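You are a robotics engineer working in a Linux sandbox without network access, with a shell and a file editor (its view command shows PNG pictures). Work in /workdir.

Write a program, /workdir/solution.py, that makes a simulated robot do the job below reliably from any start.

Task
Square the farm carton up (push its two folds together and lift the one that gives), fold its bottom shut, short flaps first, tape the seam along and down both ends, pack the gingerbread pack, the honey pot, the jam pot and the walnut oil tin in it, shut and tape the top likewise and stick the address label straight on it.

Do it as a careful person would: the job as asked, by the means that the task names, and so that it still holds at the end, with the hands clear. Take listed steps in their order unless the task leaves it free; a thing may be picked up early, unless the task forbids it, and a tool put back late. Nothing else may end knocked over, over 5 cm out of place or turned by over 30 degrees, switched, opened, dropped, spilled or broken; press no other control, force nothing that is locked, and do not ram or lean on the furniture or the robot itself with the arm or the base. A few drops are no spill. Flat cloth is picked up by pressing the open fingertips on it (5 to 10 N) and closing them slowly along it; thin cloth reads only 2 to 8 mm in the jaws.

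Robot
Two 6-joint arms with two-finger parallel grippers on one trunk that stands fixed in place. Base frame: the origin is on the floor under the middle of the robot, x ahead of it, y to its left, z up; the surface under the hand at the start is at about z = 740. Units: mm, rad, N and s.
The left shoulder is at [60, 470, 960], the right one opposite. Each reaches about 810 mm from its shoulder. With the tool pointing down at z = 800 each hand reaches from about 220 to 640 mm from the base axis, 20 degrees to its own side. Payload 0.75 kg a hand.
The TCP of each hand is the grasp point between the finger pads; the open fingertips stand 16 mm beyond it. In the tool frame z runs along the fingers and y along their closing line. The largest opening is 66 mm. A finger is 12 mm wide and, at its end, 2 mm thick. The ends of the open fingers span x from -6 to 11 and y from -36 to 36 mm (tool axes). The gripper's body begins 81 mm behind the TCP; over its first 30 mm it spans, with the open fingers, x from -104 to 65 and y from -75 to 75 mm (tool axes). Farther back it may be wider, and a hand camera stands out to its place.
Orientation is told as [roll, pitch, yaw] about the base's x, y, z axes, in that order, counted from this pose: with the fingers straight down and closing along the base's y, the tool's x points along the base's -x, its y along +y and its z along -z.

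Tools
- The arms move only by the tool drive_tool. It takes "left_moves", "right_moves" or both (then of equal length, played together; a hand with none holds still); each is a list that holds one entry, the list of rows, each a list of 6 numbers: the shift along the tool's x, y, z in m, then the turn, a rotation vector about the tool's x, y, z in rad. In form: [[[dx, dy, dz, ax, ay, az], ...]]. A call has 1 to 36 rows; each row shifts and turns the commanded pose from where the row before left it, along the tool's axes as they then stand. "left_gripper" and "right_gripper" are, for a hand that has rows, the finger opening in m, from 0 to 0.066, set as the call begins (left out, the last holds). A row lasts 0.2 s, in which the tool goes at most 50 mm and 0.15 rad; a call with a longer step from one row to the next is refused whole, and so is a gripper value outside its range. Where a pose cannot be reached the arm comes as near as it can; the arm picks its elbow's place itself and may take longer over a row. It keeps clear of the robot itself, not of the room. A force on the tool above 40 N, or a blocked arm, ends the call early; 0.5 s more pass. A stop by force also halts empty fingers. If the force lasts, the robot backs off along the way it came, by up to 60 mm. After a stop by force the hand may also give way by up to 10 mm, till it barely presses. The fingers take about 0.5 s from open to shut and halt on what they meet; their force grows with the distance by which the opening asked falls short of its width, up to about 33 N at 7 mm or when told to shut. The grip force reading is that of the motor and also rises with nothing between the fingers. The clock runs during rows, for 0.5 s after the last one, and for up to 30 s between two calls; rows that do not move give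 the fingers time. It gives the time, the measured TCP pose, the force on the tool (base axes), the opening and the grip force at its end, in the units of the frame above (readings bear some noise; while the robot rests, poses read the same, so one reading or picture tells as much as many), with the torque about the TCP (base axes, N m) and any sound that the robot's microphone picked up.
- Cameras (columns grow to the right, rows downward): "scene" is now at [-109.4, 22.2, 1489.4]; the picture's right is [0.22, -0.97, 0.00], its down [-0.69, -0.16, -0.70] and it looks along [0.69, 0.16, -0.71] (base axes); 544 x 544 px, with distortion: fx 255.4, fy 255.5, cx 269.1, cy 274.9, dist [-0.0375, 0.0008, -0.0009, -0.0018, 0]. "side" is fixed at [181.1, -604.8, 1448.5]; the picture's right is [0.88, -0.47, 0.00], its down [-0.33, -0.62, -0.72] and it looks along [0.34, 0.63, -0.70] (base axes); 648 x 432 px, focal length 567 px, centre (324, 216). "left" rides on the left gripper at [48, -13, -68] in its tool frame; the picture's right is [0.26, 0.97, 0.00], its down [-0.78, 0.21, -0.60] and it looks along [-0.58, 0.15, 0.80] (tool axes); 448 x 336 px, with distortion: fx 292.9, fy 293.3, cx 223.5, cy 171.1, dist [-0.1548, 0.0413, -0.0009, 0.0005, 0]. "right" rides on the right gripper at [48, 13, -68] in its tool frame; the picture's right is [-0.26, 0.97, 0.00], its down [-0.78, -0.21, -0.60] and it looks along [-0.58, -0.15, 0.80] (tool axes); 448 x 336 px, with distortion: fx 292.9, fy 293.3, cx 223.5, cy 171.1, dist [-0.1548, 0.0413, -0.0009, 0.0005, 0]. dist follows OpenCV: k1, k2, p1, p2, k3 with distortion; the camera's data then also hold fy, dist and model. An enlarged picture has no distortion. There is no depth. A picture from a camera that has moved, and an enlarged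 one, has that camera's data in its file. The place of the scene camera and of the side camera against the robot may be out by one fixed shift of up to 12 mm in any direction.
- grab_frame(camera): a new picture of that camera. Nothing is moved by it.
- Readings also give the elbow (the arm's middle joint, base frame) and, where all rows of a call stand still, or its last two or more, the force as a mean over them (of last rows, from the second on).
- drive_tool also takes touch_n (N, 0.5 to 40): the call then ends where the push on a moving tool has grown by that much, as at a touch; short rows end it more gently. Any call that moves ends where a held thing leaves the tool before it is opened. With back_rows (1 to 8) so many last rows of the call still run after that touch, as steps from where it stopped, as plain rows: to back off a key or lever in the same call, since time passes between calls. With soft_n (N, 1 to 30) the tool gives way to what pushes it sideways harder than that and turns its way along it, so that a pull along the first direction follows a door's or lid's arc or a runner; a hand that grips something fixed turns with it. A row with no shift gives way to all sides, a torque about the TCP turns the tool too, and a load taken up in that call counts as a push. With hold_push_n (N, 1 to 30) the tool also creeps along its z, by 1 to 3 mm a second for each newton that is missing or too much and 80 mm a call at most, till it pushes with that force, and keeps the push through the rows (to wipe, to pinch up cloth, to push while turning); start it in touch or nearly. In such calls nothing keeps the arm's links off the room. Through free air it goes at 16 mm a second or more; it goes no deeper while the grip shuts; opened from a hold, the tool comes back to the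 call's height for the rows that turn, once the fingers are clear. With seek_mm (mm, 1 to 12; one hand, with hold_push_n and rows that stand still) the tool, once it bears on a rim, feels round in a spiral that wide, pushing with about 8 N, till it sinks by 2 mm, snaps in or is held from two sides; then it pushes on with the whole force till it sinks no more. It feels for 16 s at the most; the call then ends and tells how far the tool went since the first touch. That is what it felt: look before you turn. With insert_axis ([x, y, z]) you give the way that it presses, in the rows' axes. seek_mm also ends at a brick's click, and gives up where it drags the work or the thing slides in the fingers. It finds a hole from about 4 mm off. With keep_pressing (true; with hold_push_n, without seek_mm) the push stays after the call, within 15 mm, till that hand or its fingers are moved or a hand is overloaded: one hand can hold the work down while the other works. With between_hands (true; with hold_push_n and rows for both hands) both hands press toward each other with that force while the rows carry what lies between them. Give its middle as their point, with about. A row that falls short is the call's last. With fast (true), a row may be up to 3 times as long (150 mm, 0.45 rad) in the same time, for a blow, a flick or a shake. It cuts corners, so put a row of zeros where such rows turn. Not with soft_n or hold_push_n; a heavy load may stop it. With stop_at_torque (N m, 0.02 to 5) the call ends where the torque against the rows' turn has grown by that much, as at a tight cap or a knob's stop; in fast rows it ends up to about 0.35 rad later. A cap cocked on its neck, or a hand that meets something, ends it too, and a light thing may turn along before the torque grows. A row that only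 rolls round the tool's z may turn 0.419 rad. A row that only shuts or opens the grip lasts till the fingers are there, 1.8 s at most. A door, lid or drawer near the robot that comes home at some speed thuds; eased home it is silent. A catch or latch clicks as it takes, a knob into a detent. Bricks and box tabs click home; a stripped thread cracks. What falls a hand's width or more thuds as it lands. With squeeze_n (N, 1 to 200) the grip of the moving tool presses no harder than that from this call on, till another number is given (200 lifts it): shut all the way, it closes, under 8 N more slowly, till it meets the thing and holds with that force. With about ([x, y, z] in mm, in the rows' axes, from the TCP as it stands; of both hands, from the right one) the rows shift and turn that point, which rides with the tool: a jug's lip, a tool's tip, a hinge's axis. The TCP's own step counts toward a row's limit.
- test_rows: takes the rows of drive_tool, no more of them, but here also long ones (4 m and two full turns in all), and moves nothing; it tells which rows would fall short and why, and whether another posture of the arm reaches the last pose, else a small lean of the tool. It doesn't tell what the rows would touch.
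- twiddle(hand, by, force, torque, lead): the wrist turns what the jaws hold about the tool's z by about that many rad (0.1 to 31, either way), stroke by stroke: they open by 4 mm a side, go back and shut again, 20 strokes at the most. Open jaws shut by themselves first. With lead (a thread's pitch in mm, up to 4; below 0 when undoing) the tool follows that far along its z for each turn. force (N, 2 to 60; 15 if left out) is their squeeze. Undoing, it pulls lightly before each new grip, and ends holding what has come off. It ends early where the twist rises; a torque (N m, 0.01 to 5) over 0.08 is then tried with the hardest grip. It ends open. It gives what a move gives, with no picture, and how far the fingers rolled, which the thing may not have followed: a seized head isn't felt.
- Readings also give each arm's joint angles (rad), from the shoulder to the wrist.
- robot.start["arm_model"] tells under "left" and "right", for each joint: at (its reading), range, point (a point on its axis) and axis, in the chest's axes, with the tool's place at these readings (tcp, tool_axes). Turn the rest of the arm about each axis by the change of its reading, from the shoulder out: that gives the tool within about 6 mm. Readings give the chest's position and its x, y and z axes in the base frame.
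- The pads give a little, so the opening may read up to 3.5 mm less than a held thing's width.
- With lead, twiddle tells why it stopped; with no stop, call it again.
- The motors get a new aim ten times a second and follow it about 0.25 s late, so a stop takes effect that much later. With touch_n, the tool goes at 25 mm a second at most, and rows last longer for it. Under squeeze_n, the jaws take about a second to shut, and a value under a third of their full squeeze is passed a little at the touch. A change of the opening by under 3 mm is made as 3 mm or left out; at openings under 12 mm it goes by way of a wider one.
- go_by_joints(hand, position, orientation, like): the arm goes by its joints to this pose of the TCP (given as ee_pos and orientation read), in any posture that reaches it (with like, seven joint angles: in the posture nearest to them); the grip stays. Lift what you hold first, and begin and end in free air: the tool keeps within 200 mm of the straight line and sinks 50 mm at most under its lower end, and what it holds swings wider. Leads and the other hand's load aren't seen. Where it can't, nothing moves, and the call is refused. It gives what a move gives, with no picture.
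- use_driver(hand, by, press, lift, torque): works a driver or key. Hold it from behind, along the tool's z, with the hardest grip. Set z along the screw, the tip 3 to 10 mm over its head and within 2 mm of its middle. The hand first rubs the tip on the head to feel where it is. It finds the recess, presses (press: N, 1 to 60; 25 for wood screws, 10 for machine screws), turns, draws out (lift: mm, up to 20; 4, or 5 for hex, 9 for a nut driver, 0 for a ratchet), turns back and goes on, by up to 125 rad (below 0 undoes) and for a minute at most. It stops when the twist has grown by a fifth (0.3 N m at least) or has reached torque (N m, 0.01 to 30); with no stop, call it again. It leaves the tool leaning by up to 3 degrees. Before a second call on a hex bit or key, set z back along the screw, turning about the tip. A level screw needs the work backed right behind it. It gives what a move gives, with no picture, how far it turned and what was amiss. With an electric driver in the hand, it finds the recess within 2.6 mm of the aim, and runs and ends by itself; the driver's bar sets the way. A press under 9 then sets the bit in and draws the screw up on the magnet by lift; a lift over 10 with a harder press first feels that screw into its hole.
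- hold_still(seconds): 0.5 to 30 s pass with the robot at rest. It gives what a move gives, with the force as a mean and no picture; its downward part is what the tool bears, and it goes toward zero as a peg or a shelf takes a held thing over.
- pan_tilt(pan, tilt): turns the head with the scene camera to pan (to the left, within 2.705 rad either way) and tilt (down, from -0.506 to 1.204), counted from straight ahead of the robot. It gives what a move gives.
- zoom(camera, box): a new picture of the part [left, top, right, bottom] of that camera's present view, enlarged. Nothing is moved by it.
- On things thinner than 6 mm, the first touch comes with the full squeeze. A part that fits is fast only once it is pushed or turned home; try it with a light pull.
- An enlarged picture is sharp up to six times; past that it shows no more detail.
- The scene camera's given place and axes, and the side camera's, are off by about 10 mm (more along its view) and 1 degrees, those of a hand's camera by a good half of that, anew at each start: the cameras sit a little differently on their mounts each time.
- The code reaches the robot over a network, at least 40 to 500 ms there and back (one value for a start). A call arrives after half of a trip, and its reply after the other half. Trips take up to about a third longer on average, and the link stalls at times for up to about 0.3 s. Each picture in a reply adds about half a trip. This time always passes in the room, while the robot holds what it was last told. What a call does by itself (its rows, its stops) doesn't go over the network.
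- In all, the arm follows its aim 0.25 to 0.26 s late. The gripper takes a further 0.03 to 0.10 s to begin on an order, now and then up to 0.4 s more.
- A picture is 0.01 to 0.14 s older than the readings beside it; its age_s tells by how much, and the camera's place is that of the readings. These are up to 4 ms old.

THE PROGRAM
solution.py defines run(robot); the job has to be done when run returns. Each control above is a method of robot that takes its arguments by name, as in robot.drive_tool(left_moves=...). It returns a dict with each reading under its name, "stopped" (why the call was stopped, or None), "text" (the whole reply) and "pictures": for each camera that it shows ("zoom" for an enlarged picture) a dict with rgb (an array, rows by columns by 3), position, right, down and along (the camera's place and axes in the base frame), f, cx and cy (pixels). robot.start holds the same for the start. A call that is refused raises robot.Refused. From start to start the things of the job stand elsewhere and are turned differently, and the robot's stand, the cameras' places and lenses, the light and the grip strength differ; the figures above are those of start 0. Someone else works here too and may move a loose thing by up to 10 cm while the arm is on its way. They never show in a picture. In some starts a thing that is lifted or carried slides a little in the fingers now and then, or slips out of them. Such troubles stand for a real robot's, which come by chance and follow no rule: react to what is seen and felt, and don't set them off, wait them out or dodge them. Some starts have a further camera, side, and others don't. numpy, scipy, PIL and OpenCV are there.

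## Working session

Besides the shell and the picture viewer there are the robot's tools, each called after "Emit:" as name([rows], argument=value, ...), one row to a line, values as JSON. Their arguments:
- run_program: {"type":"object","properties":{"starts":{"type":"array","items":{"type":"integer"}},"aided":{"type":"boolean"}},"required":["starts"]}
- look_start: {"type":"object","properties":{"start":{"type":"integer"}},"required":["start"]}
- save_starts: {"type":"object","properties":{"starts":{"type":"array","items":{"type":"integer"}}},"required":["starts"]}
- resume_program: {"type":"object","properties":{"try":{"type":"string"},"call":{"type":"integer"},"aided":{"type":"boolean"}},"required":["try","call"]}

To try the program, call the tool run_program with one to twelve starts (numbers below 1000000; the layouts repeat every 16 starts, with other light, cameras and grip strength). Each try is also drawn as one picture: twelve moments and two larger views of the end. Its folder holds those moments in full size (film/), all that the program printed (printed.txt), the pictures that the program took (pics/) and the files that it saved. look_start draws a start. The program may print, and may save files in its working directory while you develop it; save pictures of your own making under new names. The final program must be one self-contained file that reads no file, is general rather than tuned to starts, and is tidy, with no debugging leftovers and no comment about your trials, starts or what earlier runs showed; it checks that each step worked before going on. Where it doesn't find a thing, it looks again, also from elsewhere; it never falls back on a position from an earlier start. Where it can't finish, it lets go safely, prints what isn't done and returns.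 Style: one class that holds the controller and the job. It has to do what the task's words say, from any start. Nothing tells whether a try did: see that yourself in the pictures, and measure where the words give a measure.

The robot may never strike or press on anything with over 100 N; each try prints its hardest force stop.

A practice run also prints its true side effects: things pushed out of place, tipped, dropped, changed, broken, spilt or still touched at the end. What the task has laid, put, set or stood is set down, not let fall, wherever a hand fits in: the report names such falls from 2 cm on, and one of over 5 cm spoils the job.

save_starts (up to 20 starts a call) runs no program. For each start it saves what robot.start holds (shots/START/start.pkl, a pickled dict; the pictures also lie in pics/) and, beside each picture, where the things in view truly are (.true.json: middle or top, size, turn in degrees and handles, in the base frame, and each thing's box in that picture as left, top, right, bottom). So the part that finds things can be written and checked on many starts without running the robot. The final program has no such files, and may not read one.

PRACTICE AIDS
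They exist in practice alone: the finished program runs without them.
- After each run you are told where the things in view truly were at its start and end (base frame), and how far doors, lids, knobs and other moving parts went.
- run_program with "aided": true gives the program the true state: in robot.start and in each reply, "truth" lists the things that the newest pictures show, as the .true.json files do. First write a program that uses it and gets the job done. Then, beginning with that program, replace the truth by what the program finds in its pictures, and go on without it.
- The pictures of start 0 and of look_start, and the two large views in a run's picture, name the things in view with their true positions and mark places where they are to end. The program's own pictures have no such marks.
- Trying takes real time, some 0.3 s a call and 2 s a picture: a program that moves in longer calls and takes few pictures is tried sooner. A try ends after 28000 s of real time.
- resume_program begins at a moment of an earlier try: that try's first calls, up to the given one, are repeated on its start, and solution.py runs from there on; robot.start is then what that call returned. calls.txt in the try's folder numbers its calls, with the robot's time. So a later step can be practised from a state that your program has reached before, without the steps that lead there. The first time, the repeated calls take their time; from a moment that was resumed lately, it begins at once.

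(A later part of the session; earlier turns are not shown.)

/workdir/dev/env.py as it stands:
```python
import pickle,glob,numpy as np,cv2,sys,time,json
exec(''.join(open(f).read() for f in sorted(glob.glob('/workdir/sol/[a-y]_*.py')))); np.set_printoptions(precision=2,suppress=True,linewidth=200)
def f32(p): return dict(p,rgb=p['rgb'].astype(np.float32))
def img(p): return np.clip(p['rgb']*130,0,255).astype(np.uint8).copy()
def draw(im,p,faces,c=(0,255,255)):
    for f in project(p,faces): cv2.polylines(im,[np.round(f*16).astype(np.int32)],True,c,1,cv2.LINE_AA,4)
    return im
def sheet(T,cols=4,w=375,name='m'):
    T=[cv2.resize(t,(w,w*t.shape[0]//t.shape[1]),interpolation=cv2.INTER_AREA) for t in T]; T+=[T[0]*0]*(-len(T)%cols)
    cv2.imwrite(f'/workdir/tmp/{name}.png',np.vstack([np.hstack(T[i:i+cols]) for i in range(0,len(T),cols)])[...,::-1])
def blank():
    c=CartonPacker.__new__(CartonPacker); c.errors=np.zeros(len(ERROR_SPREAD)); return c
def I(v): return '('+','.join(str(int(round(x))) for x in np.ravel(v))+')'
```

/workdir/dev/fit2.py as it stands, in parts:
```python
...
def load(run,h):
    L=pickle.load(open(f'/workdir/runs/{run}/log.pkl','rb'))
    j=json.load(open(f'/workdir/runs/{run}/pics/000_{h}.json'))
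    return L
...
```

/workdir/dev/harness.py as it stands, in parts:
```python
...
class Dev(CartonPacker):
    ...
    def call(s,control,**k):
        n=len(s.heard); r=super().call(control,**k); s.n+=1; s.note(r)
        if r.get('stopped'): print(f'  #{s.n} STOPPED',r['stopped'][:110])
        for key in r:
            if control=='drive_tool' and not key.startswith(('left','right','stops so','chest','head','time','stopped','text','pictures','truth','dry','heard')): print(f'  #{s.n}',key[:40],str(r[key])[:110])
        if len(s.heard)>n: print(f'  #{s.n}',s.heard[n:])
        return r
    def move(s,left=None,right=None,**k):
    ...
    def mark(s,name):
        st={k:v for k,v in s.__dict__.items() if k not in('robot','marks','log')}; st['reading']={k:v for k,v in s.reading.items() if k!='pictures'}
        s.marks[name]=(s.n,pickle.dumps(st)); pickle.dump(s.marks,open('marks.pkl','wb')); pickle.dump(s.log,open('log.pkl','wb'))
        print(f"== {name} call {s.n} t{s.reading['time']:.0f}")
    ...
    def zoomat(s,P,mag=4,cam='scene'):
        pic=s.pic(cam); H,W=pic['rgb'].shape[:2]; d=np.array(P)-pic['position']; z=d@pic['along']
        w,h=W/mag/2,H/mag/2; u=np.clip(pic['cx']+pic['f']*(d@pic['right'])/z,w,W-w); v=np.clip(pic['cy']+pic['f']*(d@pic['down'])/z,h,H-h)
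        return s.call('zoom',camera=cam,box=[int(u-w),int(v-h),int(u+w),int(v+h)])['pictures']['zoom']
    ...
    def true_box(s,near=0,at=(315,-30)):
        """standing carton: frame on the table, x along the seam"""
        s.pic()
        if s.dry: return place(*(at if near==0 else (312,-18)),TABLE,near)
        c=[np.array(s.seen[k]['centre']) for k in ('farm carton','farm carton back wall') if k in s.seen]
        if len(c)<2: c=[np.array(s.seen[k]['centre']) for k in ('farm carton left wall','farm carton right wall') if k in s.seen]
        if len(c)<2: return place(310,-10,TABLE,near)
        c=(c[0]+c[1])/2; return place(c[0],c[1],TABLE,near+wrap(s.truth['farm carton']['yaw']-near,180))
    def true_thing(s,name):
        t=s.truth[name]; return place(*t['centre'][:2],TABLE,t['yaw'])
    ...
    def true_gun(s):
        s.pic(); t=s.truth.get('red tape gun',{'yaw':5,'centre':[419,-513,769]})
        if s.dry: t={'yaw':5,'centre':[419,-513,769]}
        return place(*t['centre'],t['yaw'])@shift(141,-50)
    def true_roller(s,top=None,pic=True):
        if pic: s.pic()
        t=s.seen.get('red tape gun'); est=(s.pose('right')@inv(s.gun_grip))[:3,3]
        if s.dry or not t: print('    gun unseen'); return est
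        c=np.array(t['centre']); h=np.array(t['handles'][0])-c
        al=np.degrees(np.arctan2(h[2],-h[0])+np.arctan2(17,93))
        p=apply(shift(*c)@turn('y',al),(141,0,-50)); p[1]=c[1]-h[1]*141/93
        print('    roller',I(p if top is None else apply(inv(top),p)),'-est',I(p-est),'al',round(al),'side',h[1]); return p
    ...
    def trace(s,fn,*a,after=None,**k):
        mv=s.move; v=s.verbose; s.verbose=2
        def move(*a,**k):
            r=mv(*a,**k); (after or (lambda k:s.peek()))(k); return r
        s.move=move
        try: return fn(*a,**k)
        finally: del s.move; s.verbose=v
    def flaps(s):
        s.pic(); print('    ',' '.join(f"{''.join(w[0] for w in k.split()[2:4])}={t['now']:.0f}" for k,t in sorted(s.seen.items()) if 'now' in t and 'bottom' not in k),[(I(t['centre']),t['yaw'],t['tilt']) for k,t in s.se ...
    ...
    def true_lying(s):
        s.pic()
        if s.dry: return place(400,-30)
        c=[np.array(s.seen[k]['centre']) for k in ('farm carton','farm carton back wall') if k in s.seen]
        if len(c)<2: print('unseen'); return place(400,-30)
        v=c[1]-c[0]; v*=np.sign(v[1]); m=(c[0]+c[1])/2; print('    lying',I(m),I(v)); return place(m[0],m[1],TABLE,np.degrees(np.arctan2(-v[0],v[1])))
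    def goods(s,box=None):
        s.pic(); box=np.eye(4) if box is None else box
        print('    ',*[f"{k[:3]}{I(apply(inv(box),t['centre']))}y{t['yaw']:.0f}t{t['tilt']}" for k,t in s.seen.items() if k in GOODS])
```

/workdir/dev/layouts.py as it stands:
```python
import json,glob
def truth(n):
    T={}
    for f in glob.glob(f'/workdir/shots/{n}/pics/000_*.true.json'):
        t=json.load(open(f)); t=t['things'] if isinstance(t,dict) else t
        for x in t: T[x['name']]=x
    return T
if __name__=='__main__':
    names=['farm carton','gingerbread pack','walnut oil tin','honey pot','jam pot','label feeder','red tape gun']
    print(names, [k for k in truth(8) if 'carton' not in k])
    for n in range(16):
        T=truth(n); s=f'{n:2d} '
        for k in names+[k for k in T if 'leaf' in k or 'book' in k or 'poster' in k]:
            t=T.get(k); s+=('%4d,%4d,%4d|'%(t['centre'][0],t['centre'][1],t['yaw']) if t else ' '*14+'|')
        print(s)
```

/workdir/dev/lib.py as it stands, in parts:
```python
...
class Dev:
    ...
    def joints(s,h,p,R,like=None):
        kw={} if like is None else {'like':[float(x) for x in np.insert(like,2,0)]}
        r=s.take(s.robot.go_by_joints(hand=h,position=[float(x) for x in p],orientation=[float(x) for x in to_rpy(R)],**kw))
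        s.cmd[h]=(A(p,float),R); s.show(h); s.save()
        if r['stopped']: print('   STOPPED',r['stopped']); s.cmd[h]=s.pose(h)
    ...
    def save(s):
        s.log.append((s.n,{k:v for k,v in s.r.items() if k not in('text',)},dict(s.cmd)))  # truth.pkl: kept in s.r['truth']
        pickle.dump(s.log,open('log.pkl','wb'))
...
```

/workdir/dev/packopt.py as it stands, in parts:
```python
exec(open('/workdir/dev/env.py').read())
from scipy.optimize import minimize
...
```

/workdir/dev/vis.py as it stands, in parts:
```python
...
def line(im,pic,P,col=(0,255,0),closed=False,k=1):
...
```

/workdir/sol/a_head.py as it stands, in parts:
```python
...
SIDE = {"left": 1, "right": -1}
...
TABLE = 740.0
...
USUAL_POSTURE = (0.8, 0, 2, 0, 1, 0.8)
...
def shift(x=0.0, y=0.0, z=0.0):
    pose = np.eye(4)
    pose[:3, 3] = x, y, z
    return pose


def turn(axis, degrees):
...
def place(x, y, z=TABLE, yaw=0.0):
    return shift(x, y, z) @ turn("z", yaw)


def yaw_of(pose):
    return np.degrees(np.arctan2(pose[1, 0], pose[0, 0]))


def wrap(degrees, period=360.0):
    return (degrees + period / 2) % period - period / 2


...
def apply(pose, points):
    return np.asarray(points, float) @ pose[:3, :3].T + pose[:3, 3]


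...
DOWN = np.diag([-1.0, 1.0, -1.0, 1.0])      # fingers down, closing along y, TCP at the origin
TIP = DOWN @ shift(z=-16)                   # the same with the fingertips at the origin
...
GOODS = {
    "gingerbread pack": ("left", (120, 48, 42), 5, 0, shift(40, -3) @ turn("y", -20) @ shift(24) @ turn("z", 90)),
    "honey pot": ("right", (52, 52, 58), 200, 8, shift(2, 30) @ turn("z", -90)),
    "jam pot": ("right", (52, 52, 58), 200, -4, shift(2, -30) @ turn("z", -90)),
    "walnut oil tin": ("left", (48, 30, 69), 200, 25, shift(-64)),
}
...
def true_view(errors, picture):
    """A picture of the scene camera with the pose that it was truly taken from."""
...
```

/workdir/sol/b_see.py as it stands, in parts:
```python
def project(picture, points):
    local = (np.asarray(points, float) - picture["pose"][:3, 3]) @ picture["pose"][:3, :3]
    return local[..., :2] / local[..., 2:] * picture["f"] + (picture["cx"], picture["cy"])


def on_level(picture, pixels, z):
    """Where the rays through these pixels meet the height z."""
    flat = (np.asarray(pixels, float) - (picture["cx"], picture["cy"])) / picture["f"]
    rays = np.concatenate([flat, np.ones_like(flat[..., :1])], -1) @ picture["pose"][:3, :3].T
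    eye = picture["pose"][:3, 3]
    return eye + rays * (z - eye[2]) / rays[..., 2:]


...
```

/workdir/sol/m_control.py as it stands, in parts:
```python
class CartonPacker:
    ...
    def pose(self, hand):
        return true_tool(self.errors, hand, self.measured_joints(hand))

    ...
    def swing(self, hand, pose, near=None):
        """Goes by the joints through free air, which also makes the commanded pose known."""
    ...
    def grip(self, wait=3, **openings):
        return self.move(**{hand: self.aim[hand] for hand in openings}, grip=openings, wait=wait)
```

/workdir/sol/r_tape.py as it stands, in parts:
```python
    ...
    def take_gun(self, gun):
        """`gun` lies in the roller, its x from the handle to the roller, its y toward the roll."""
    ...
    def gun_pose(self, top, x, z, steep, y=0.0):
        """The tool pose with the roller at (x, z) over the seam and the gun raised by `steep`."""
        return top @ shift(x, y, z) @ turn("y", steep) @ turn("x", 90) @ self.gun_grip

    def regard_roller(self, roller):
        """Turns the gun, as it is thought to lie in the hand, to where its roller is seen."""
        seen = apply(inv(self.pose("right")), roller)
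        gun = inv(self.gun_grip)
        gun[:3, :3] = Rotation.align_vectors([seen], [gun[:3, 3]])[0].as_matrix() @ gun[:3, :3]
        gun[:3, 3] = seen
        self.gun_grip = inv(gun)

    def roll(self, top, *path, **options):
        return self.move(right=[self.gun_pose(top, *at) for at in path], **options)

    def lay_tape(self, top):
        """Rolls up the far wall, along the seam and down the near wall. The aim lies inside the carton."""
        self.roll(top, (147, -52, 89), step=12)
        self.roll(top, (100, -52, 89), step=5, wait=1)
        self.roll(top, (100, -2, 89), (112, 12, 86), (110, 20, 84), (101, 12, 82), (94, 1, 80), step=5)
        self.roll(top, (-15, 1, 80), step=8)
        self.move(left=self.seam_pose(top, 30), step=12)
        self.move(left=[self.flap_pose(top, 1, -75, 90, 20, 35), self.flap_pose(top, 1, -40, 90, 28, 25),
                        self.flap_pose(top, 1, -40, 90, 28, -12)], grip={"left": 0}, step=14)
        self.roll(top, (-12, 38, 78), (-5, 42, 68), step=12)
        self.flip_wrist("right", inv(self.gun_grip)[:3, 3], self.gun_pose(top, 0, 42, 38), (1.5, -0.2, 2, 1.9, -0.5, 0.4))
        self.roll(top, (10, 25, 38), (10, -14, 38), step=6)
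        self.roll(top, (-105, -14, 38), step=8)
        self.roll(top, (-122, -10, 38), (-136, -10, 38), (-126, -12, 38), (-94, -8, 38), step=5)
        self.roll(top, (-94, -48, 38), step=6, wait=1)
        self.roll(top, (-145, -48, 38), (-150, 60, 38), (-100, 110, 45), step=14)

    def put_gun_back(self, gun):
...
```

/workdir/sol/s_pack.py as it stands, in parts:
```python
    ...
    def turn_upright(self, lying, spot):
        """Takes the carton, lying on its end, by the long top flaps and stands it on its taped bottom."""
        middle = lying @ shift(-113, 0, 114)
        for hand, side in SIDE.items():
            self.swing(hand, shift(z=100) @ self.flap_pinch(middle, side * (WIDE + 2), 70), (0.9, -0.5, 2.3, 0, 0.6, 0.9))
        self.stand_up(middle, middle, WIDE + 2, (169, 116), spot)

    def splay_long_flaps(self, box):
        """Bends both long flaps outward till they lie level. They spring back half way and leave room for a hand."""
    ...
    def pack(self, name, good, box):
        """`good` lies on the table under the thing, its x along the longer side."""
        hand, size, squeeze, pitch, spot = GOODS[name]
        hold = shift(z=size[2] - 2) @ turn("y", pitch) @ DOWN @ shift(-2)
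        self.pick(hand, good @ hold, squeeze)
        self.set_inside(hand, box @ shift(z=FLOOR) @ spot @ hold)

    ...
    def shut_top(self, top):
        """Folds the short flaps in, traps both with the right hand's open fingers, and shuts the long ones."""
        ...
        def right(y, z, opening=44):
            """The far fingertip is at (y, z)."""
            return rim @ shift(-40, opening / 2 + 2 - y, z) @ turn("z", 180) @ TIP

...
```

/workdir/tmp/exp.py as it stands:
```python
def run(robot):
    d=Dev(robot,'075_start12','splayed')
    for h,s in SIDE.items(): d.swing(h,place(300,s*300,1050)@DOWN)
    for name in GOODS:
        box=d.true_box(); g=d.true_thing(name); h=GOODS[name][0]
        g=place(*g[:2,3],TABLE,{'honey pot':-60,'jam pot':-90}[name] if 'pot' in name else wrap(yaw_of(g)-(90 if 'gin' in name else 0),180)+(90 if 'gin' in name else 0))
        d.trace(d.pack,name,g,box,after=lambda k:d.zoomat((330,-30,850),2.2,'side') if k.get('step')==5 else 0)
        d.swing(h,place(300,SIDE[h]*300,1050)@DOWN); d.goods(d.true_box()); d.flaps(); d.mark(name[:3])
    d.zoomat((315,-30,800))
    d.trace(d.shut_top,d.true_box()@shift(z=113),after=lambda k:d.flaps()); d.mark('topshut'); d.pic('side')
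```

```bash
cd /workdir
cat > tmp/t1.py <<'E'
exec(open('/workdir/dev/env.py').read())
T=[]
for s in range(16):
    st=pickle.load(open(f'/workdir/shots/{s}/start.pkl','rb')); p=true_view(np.zeros(28),st['pictures']['scene'])
    # top-down view of the table plane
    X,Y=np.meshgrid(np.arange(800,150,-2.),np.arange(600,-700,-2.),indexing='ij'); P=np.stack([X,Y,X*0+740],-1)
    L=(P-p['pose'][:3,3])@p['pose'][:3,:3]; n=L[...,:2]/L[...,2:]; r2=(n**2).sum(-1,keepdims=True); uv=(n*(1-0.0375*r2)*p['f']+(p['cx'],p['cy'])).astype(np.float32)
    im=cv2.remap(p['rgb'],uv,None,cv2.INTER_LINEAR)
    for x in (600,700): cv2.line(im,(0,(800-x)//2),(650,(800-x)//2),(255,0,0),1)
    cv2.line(im,(300,0),(300,325),(255,0,0),1); cv2.putText(im,str(s),(5,30),0,1,(255,255,0),2)
    T.append(im)
sheet(T,3,500)
E
python3 tmp/t1.py; python3 dev/layouts.py
```

```text
['farm carton', 'gingerbread pack', 'walnut oil tin', 'honey pot', 'jam pot', 'label feeder', 'red tape gun'] ['gingerbread pack', 'honey pot', 'jam pot', 'walnut oil tin', 'address label', 'label feeder']
 0               | 371, 338, 119| 270, 254, -99| 317,-242, 121| 633,-263,  -9| 576, 261,-104|              |
 1  450, -90, -90| 327, 157, 119| 377, 294, -36| 379,-433,-105| 498,-404,  65| 581, 150, -90|              |
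 2  449,  17, -93| 274,  55,  98| 444, 340,   4| 322,-289,-107| 443,-315,-101|              |              |
 3               | 309, 289,  -1| 292, 142, -47| 238,-318, 131| 433,-260,-171| 512, 227, -63|              |
 4  353,  99,-107| 310, 414, 126| 342, 295,  13| 361,-263,  77| 251,-282, -79| 570, 195, -72|              |
 5  435, -48, -94| 317, 349, 128| 268, 179,  74| 341,-358,  92| 490,-348,-120| 502, 265, -82|              |
 6  339,  80, -99| 251, 327, -13| 313, 449,-149| 218,-236,  55| 384,-225, -70| 415, 315, -75|              |
 7  355,   1, -98| 386, 346,-158| 630,  96,  21| 367,-349,  76| 553,-354,-130| 503, 184, -92|              |
 8  450, -40, -90| 372, 336, 129| 431, 117, 152| 328,-372,-177| 514,-386, -32| 581, 200, -90|              |
 9  438,  39,-104| 307, 352,-106| 287, 227,  71| 291,-316,-117| 568,-313, -39| 479, 265, -76|              |
10  274, -55, -68| 279, 168, 160| 340, 261,  65| 214,-417,   2| 308,-415, -97| 572,  72, -81|              | 679,-241,-104|
11  311,  41, -99| 387, 260, 153| 571, 112, 166| 315,-330, -44| 462,-335,-163|              |              | 651,-180, -87|
12  400, -40, -90| 360, 322, -69| 252, 181, 102| 310,-380, -90| 384,-382, -62| 531, 200, -90|              |
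13               | 252, 254,  -9| 340, 421, -41| 326,-258, -73| 480,-259, -63|              |              |
14  473, -89, -88| 352, 246, -10| 383,  86,  -2| 360,-451, -60| 452,-417, -36| 663, 134, -64|              |
15  333,  18, -95| 268, 350, -80| 287, 206,-134| 379,-346,-155| 284,-328,  17| 508, 212, -90|              |
```

View /workdir/tmp/m.png

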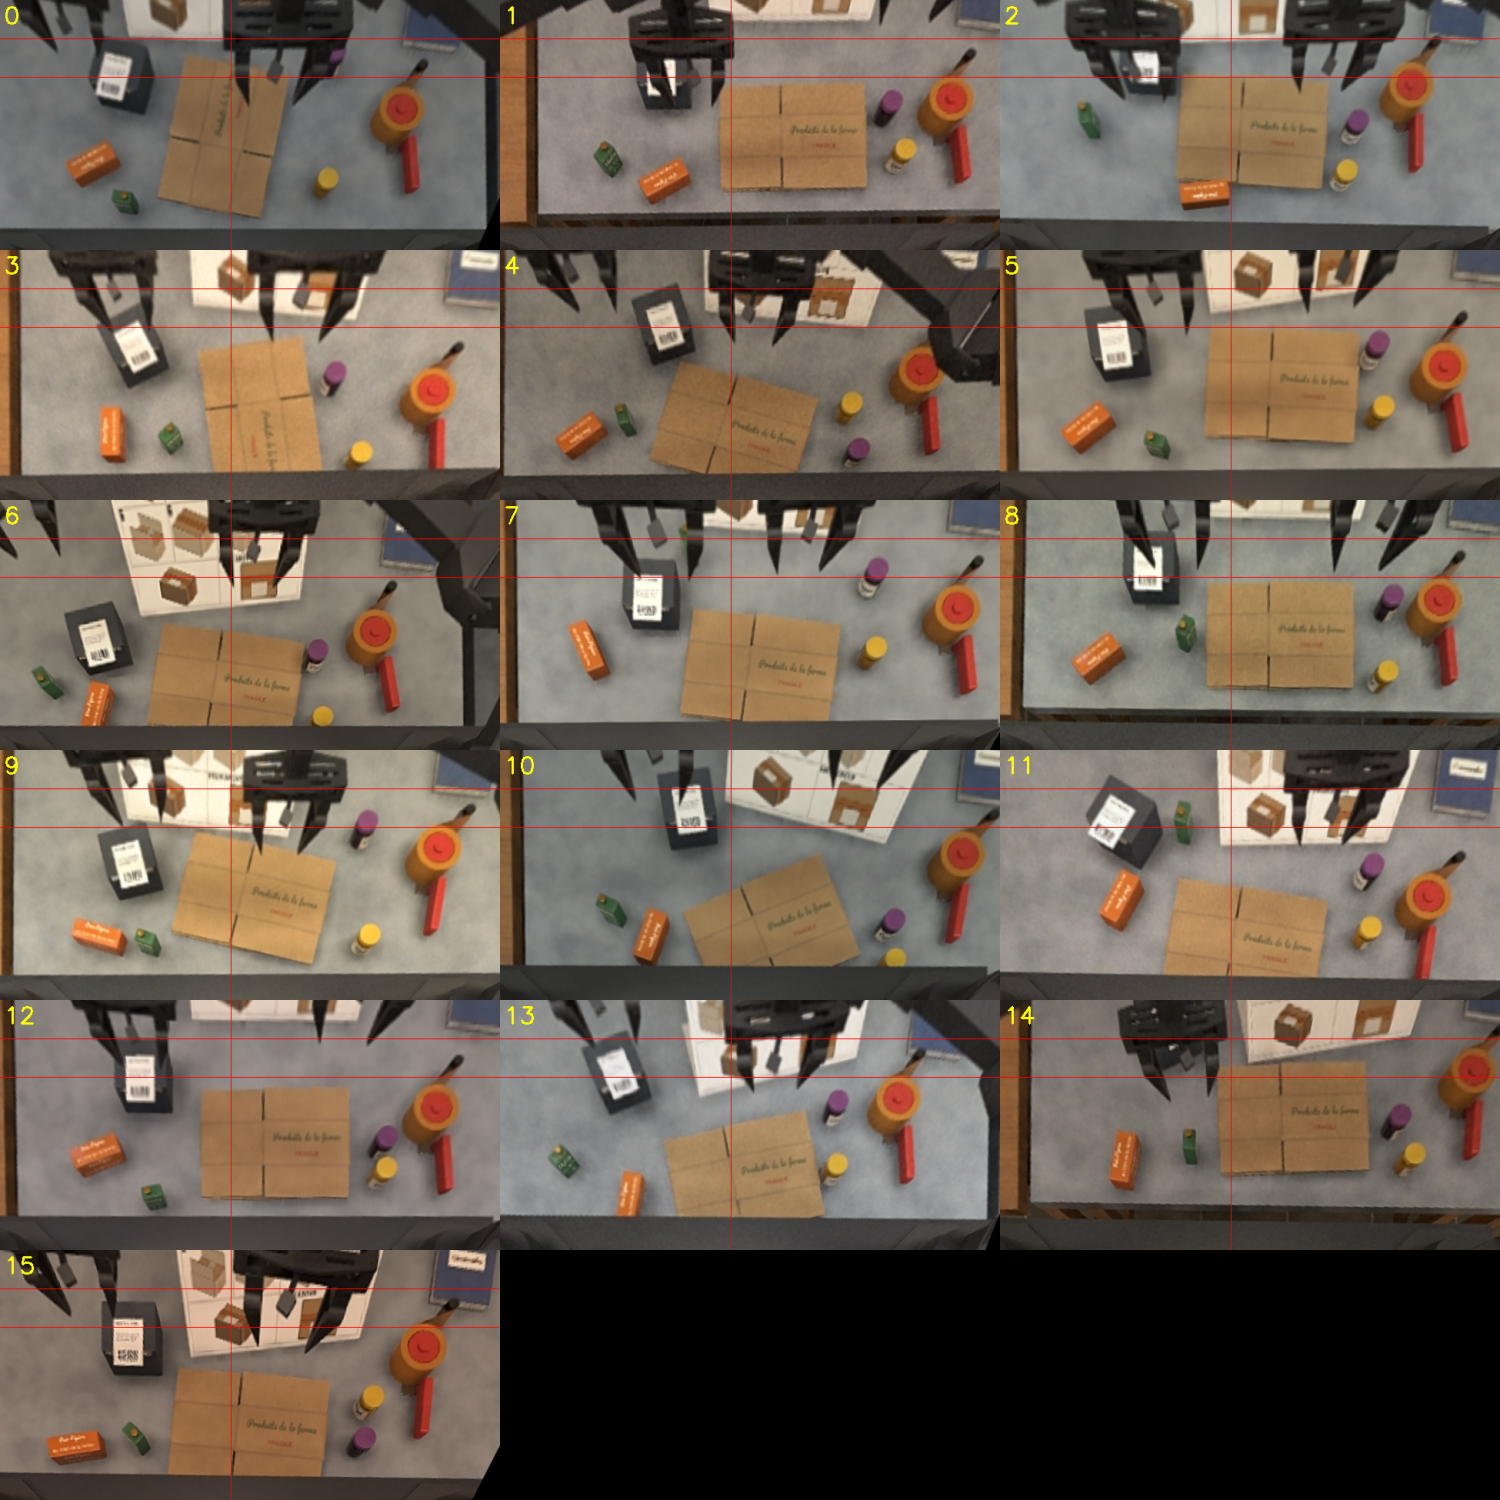

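View /workdir/runs/081_start12/film.png

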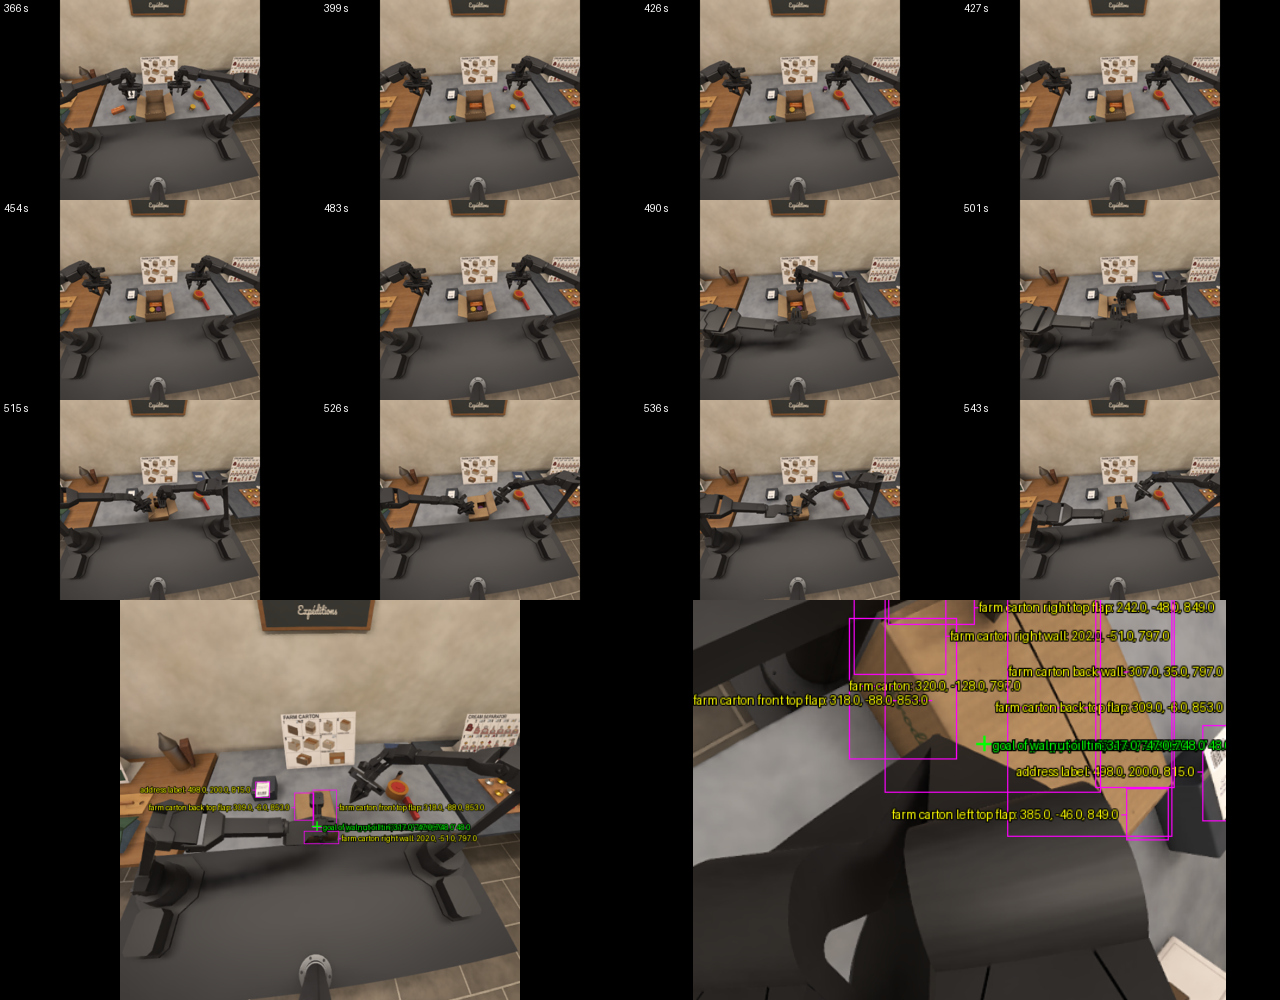

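```bash
cd /workdir && cat > tmp/t1.py <<'E'
exec(open('/workdir/dev/env.py').read())
T=[]
for s in (5,9,15):
    P,truth=pickle.load(open(f'runs/080_start{s}/over.pkl','rb')); T.append(img(f32(P[0])))
    p=f32(P[0]); v=p['rgb'].min(2)
    n,lab,stats,_=cv2.connectedComponentsWithStats(cv2.morphologyEx(np.uint8(v>1.25),cv2.MORPH_CLOSE,np.ones((5,5))))
    k=1+np.argmax(stats[1:,4]); c=cv2.convexHull(cv2.findNonZero(np.uint8(lab==k))); q=cv2.approxPolyDP(c,8,True)[:,0].astype(float)
    print(s,q.tolist(),[I(x) for x in on_level(p,q,740)])
    if len(q)==4:
        q=q[np.argsort(q[:,1])]; q=np.r_[q[:2][np.argsort(q[:2,0])],q[2:][np.argsort(q[2:,0])]]
        m=lambda a:apply(place(a[0],a[1],743,a[2])@turn('y',a[3]),[(0,a[4],a[5]),(0,-a[4],a[5]),(0,a[4],0),(0,-a[4],0)])
        r=least_squares(lambda a:(project(p,m(a))-q).ravel(),[600,-100,0,15,200,300]); print(r.x,r.fun)
st=pickle.load(open('shots/15/start.pkl','rb')); print(st['pictures'].keys())
for s in (6,15,13,10,11):
    st=pickle.load(open(f'shots/{s}/start.pkl','rb'))
    if 'side' in st['pictures']: T.append(cv2.resize(st['pictures']['side']['rgb'][:,108:540],(544,544))); print('side',s)
sheet(T[:6],3,500)
E
python3 tmp/t1.py
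```

```text
5 [[416.0, 48.0], [413.0, 179.0], [249.0, 202.0], [231.0, 66.0]] ['(1342,-539,740)', '(679,-365,740)', '(627,48,740)', '(1271,105,740)']
[ 649.68 -158.08    6.81   29.22  206.89  298.8 ] [-0.14  0.44 -0.03 -0.43  0.14 -0.46  0.04  0.45]
9 [[333.0, 75.0], [323.0, 211.0], [148.0, 202.0], [138.0, 69.0]] ['(1207,-234,740)', '(589,-128,740)', '(645,294,740)', '(1292,419,740)']
[613.99  82.57  -7.52  30.34 212.54 299.6 ] [-0.01 -0.11 -0.11  0.1   0.01  0.02  0.13 -0.01]
15 [[419.0, 80.0], [413.0, 217.0], [236.0, 239.0], [216.0, 96.0]] ['(1188,-489,740)', '(568,-333,740)', '(511,84,740)', '(1102,175,740)']
[ 536.65 -124.22    7.67   29.08  209.55  299.94] [ 0.14  0.26 -0.02 -0.29 -0.16 -0.14  0.01  0.17]
dict_keys(['scene', 'right', 'left', 'side'])
side 6
side 15
side 13
side 10
side 11
```

View /workdir/tmp/m.png

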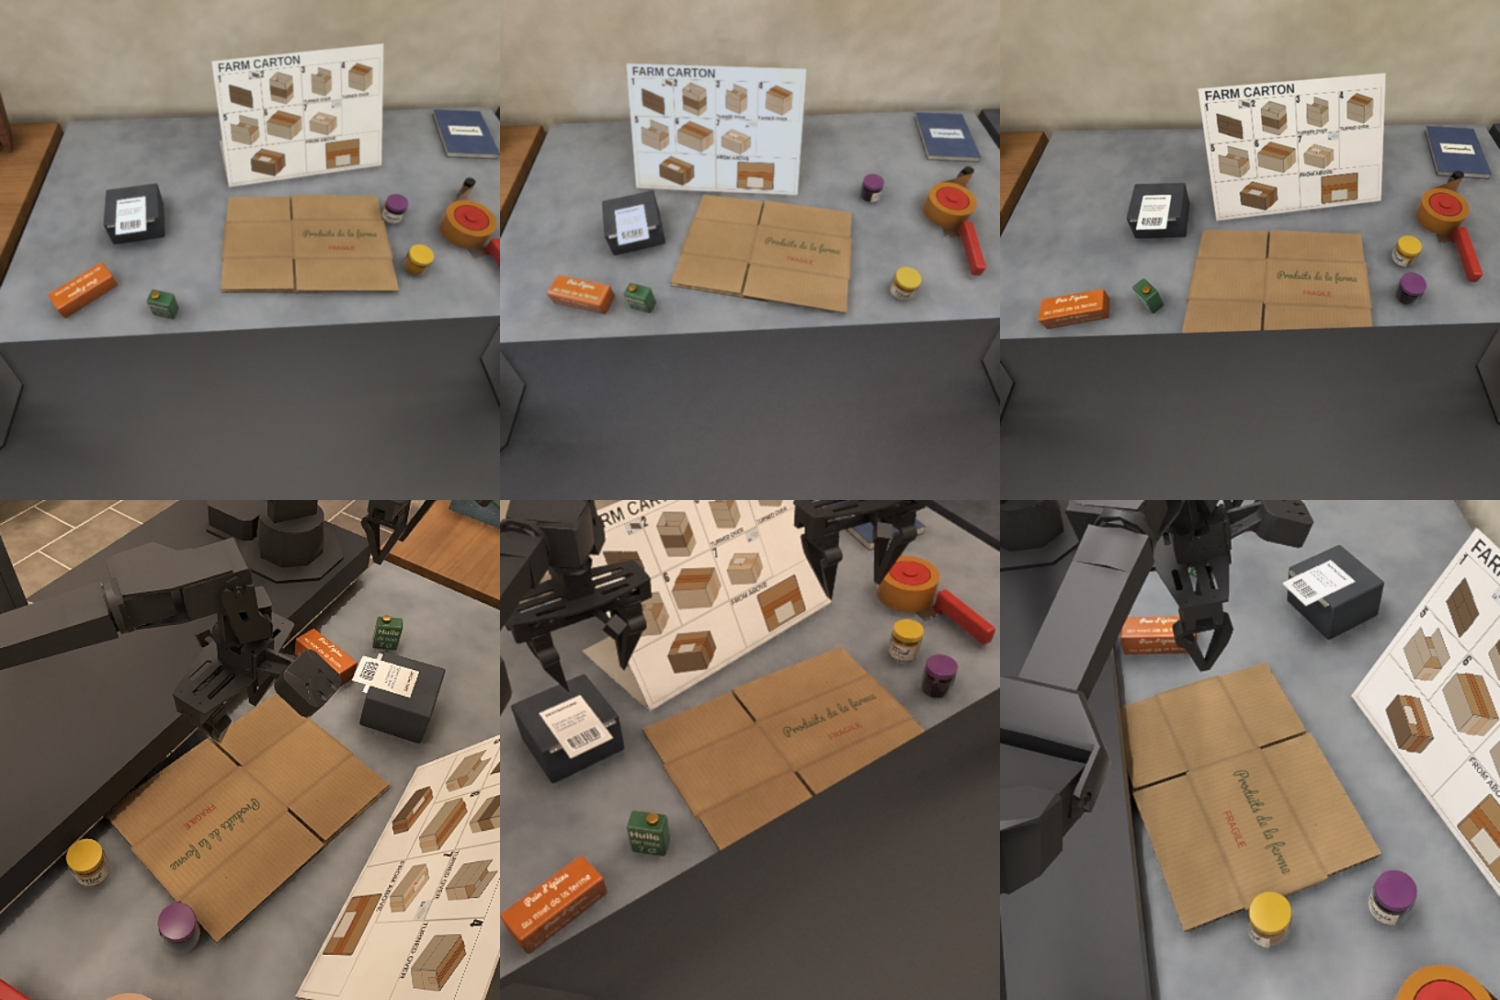

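```bash
cd /workdir
python3 - <<'E'
p='/workdir/sol/s_pack.py'; s=open(p).read()
s=s.replace('''return rim @ shift(-40, opening / 2 + 2 - y, z) @ turn("z", 180) @ TIP''','''return rim @ shift(-40, opening / 2 + 2 - y, z) @ turn("y", -max(0, z) / 6) @ turn("z", 180) @ TIP''')
open(p,'w').write(s)
p='/workdir/sol/r_tape.py'; s=open(p).read()
s=s.replace('''        self.roll(top, (147, -52, 89), step=12)
        self.roll(top, (100, -52, 89), step=5, wait=1)
''','''        self.roll(top, (138, -45, 88), step=12)
        self.roll(top, (100, -45, 89), step=5, wait=1)
''')
s=s.replace('''        self.roll(top, (-94, -48, 38), step=6, wait=1)
        self.roll(top, (-145, -48, 38), (-150, 60, 38), (-100, 110, 45), step=14)''','''        self.roll(top, (-94, -42, 38), step=6, wait=1)
        self.roll(top, (-128, -36, 38), (-150, -12, 38), (-160, 60, 38), (-100, 110, 45), step=14)''')
open(p,'w').write(s)
E
dev/b 12 <<'E'
def run(robot):
    d=Dev(robot,'075_start12','lying'); d.verbose=1
    tb=lambda:d.true_box(at=(352,-15))
    d.turn_upright(d.true_lying(),place(352,-15))
    d.splay_long_flaps(tb()); d.flaps()
    for h,s in SIDE.items(): d.swing(h,place(300,s*300,1050)@DOWN)
    for name in GOODS:
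        box=tb(); g=d.true_thing(name); h=GOODS[name][0]
        g=place(*g[:2,3],TABLE,{'honey pot':-60,'jam pot':-90}[name] if 'pot' in name else wrap(yaw_of(g)-(90 if 'gin' in name else 0),180)+(90 if 'gin' in name else 0))
        d.pack(name,g,box)
    d.goods(tb()); d.mark('packed')
    d.shut_top(tb()@shift(z=113)); d.flaps(); d.mark('topshut')
    top=tb()@shift(z=113); print(I(top[:3,3]),yaw_of(top))
    g=d.true_gun(); d.gun=g; d.take_gun(g)
    d.move(right=[d.gun_pose(top,150,90,45,-260),d.gun_pose(top,145,50,70,-120),d.gun_pose(top,138,20,80)],step=25,wait=1)
    d.regard_roller(d.true_roller(top)); d.mark('gun2')
    def after(k):
        if 'right' in k: d.true_roller(top); print('      box',d.seen.get('farm carton',{}).get('centre'))
    d.trace(d.lay_tape,top,after=after); d.flaps(); d.mark('taped2')
    d.put_gun_back(g); d.move(left=[shift(z=40)@d.aim['left'],shift(y=200,z=100)@d.aim['left']]); d.flaps(); print(d.seen.get('red tape gun'))
    d.zoomat(apply(top,(-30,0,0)),5);d.zoomat(apply(top,(0,0,0)),3,'side'); d.zoomat((500,200,815),6);d.zoomat((500,200,815),4,'side'); d.mark('top')
E
```

```text
dry ok
resume 075_start12 167
```

Emit:
resume_program(try="075_start12", call=167, aided=true)

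```text
start 12: the program ran to its end; ended at 612 s after 140 calls; force stops 0; side effects: none; picture: runs/082_start12/film.png
truly, at the start (base frame, mm): farm carton middle [400.0, -40.0, 742.0], turned -90.0 degrees; gingerbread pack middle [360.0, 322.0, 761.0], turned -69.0 degrees; farm carton inside top [350.0, -40.0, 823.0], turned -90.0 degrees; honey pot middle [310.0, -380.0, 769.0], turned -90.0 degrees; jam pot middle [384.0, -382.0, 769.0], turned -62.0 degrees; walnut oil tin middle [252.0, 181.0, 774.0], turned 102.0 degrees; address label middle [498.0, 200.0, 815.0], turned -90.0 degrees; label feeder middle [531.0, 200.0, 777.0], turned -90.0 degrees; farm carton left wall middle [400.0, -10.0, 748.0], turned to 2.0 degrees (shut 90.0, open 0.0); farm carton left bottom flap middle [308.0, -10.0, 748.0], turned to 0.0 degrees (shut 90.0, open 0.0); farm carton left top flap middle [492.0, -10.0, 748.0], turned to 0.0 degrees (shut 90.0, open 0.0); farm carton front bottom flap middle [304.0, -40.0, 742.0], turned to 0.0 degrees (shut 90.0, open 0.0); farm carton front top flap middle [496.0, -40.0, 742.0], turned to 0.0 degrees (shut 90.0, open 0.0); farm carton back bottom flap middle [304.0, -200.0, 751.0], turned to 0.0 degrees (shut 90.0, open 0.0); farm carton back wall middle [400.0, -200.0, 751.0], turned to 178.0 degrees (shut 90.0, open 0.0); farm carton back top flap middle [496.0, -200.0, 751.0], turned to 0.0 degrees (shut 90.0, open 0.0)
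truly, at the end (base frame, mm): gingerbread pack middle [415.0, -43.0, 768.0], turned -90.0 degrees; walnut oil tin middle [286.0, -22.0, 782.0], turned 176.0 degrees; address label middle [498.0, 200.0, 815.0], turned -90.0 degrees; red tape gun middle [433.0, -512.0, 769.0], turned -2.0 degrees; farm carton back wall middle [346.0, 43.0, 797.0], turned to 92.2 degrees (shut 90.0, open 0.0); farm carton back top flap middle [347.0, 2.0, 853.0], turned to 90.3 degrees (shut 90.0, open 0.0); farm carton right top flap middle [280.0, -39.0, 849.0], turned to 90.0 degrees (shut 90.0, open 0.0); label feeder middle [531.0, 200.0, 777.0], turned -90.0 degrees; farm carton left top flap middle [422.0, -39.0, 849.0], turned to 90.0 degrees (shut 90.0, open 0.0); farm carton back bottom flap middle [347.0, 2.0, 742.0], turned to 90.0 degrees (shut 90.0, open 0.0); farm carton right wall middle [239.0, -42.0, 797.0], turned to 87.8 degrees (shut 90.0, open 0.0); farm carton front top flap middle [355.0, -80.0, 853.0], turned to 90.1 degrees (shut 90.0, open 0.0); farm carton left wall middle [463.0, -36.0, 797.0], turned to 87.8 degrees (shut 90.0, open 0.0); farm carton front bottom flap middle [355.0, -80.0, 742.0], turned to 90.0 degrees (shut 90.0, open 0.0)
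truly, parts that move: farm carton left wall turns from 90 (shut) to 0 (open) degrees: 2 at the start, 2 to 87.8 on the way, 87.8 at the end; farm carton left bottom flap turns from 90 (shut) to 0 (open) degrees: 0 at the start, 0 to 90 on the way, 89.7 at the end; farm carton left top flap turns from 90 (shut) to 0 (open) degrees: 0 at the start, 0 to 114.7 on the way, 90 at the end; farm carton front bottom flap turns from 90 (shut) to 0 (open) degrees: 0 at the start, 0 to 90.2 on the way, 90 at the end; farm carton front top flap turns from 90 (shut) to 0 (open) degrees: 0 at the start, -99.1 to 90.3 on the way, 90.1 at the end; farm carton back bottom flap turns from 90 (shut) to 0 (open) degrees: 0 at the start, 0 to 90.3 on the way, 90 at the end; farm carton back wall turns from 90 (shut) to 0 (open) degrees: 178 at the start, 92.2 to 178 on the way, 92.2 at the end; farm carton back top flap turns from 90 (shut) to 0 (open) degrees: 0 at the start, -100.6 to 90.3 on the way, 90.3 at the end
ed call 231 t470
     bt=89 bw=92 ft=90 lt=90 lw=88 rt=90 rw=88 [('(354,-117,797)', -179.0, 90)]
== topshut call 255 t523
(350,-36,853) 1.0
    roller (127,-17,15) -est (-10,-18,-5) al 83 side 7.0
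== gun2 call 265 t542
#266 r p(515,-35,1011) e(1,-2,-1) r(0,0,0) F(-10,-6,-4) w21.7
    roller (141,-1,-45) -est (4,1,1) al 88 side -1.0
      box [354.0, -118.0, 797.0]
  #268 ['heard: rip']
#268 r p(487,-38,1015) e(7,-5,4) r(0,-3,0) F(19,7,-3) w22.3
    roller (126,-6,-45) -est (9,0,-2) al 83 side -1.0
      box [354.0, -118.0, 797.0]
  #270 ['heard: rip, rip']
#270 r p(440,-34,1074) e(-1,0,15) r(1,-1,0) F(11,6,4) w21.8
    roller (102,9,14) -est (5,5,-2) al 77 side -6.0
      box [354.0, -118.0, 797.0]
  #272 ['heard: rip, rip']
#272 r p(334,-37,1074) e(1,-1,15) r(1,-2,0) F(7,6,3) w21.8
    roller (-1,8,14) -est (7,4,-2) al 76 side -6.0
      box [354.0, -118.0, 797.0]
#274 l p(260,-38,902) e(-2,-1,5) r(-1,0,0) F(-1,6,-4) w56.1
#275 l p(310,23,872) e(2,-2,18) r(-2,-1,0) F(-4,10,22) w0.0
#276 r p(300,-36,1095) e(0,0,-1) r(0,0,0) F(7,8,-3) w21.8
    roller (2,2,42) -est (8,2,1) al 66 side -3.0
      box [357.0, -121.0, 797.0]
#278 r p(209,-38,1045) e(-2,0,-2) r(0,0,0) F(2,0,0) w21.8
    roller (0,5,45) -est (2,6,5) al 37 side -5.0
      box [357.0, -121.0, 797.0]
  #280 ['heard: rip']
#280 r p(223,-37,1002) e(2,1,12) r(0,-4,1) F(0,1,8) w21.8
    roller (24,7,14) -est (1,4,5) al 32 side -5.0
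      box [357.0, -121.0, 797.0]
  #282 ['heard: rip, rip, rip']
#282 r p(108,-37,999) e(2,2,9) r(0,-3,1) F(4,-7,2) w22.3
    roller (-91,8,14) -est (4,4,11) al 32 side -5.0
      box [357.0, -121.0, 797.0]
  #284 ['heard: rip']
#284 r p(111,-39,997) e(-6,0,1) r(1,2,0) F(-8,9,-8) w23.2
    roller (-126,-4,-24) -est (-21,-8,-12) al 46 side 0.0
      box [357.0, -121.0, 797.0]
  #286 ['heard: snap']
#286 r p(104,-32,983) e(-13,7,21) r(3,-1,2) F(-10,2,16) w23.5
    roller (-127,-20,-54) -est (-23,-42,-36) al 46 side 8.0
      box [357.0, -121.0, 797.0]
#288 r p(131,-41,1131) e(0,-1,1) r(0,0,0) F(-1,2,-9) w22.8
    roller (-113,-13,105) -est (-13,-13,-6) al 50 side 3.0
      box [357.0, -121.0, 797.0]
     bt=90 bw=92 ft=90 lt=90 lw=88 rt=90 rw=88 [('(357,-121,797)', -178.0, 90)]
== taped2 call 290 t588
     bt=90 bw=92 ft=90 lt=90 lw=88 rt=90 rw=88 [('(356,-121,797)', -179.0, 90)]
{'name': 'red tape gun', 'centre': [433.0, -512.0, 769.0], 'size': [307.0, 125.0, 58.0], 'yaw': -2.0, 'tilt': 0, 'foot_top_z': [740.0, 798.0], 'handles': [[338.0, -526.0, 769.0]]}
== top call 307 t610
```

```bash
cd /workdir && python3 - <<'E'
import glob
from PIL import Image
fs=sorted(glob.glob('/workdir/runs/082_start12/pics/*zoom*.png'))[-4:]
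im=Image.new('RGB',(1400,1000))
for i,f in enumerate(fs): im.paste(Image.open(f).resize((700,500)),(i%2*700,i//2*500))
im.save('/workdir/tmp/m.png'); print(fs)
E
```

```text
['/workdir/runs/082_start12/pics/352_zoom.png', '/workdir/runs/082_start12/pics/354_zoom.png', '/workdir/runs/082_start12/pics/356_zoom.png', '/workdir/runs/082_start12/pics/358_zoom.png']
```

View /workdir/tmp/m.png

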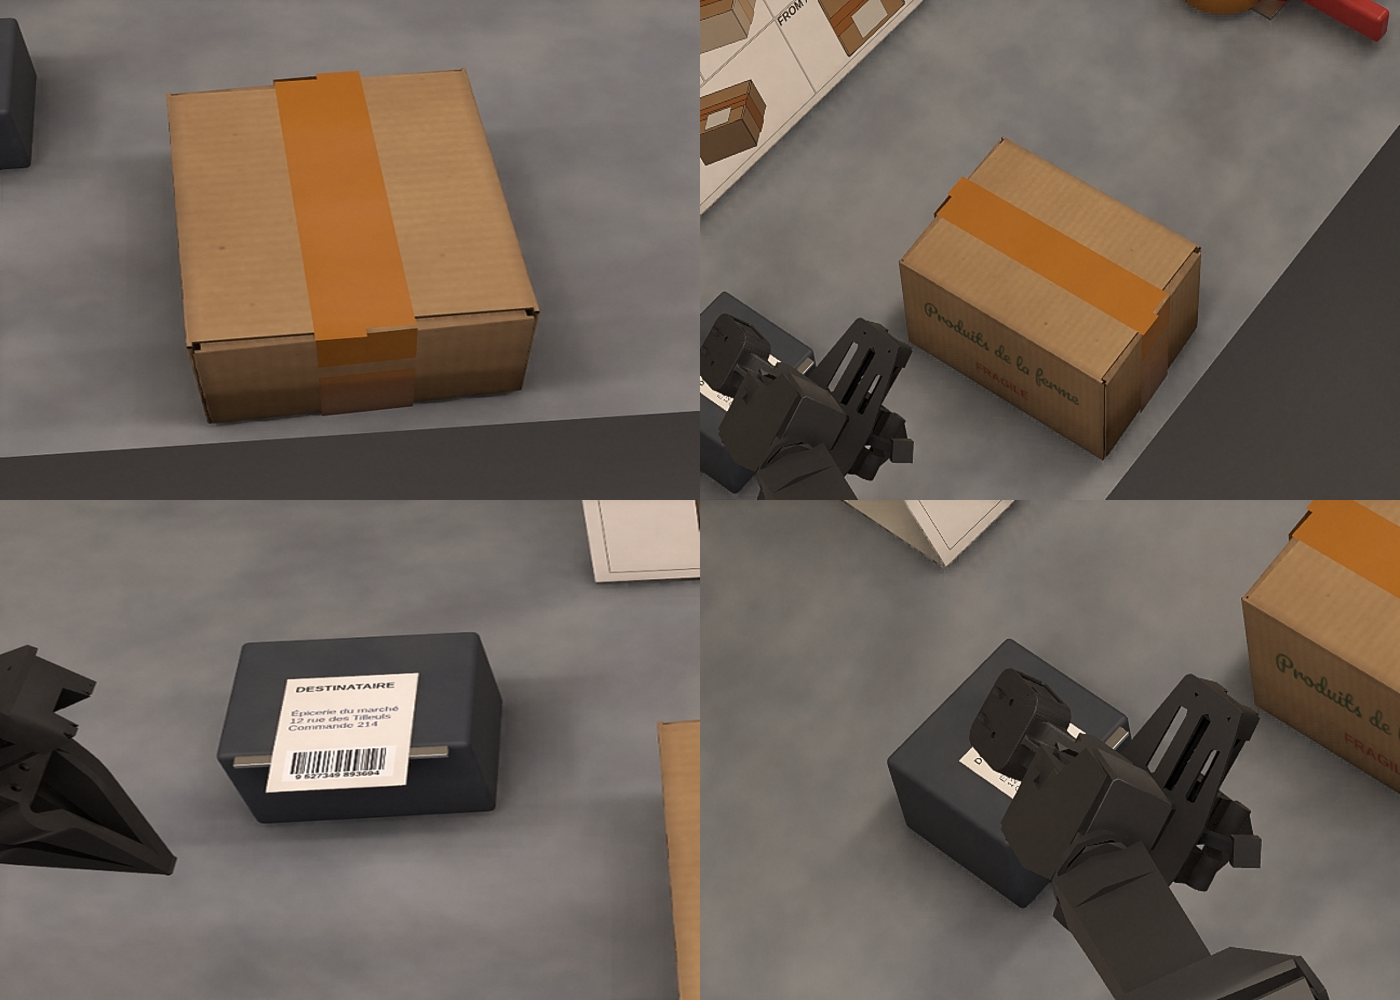

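```bash
cd /workdir
dev/b 12 <<'E'
def run(robot):
    d=Dev(robot,'082_start12','top'); d.verbose=2
    L=place(448,200,815,0)
    def g(x,z=0,tilt=30): return L@shift(x,0,z)@turn('y',tilt-90)@turn('z',90)@TIP
    def see(tag):
        p=apply(d.pose('left'),(0,0,40)); d.zoomat(p,5); d.zoomat(p,3.5,'side'); print(tag,d.seen.get('address label'))
    d.swing('right',place(300,-400,1080)@DOWN)
    d.swing('left',g(-40,90),USUAL_POSTURE); print(d.joints['left'])
    d.move(left=g(-25,0),grip={'left':24}); d.move(left=g(14),step=8,wait=1); see('open'); d.mark('atlabel')
    d.grip(left=0); see('shut')
    d.move(left=[g(10,6),g(-20,25)],step=6); see('pull')
    d.move(left=[g(-60,80)],step=12); see('free'); d.mark('label')
E
```

```text
dry ok
resume 082_start12 307
```

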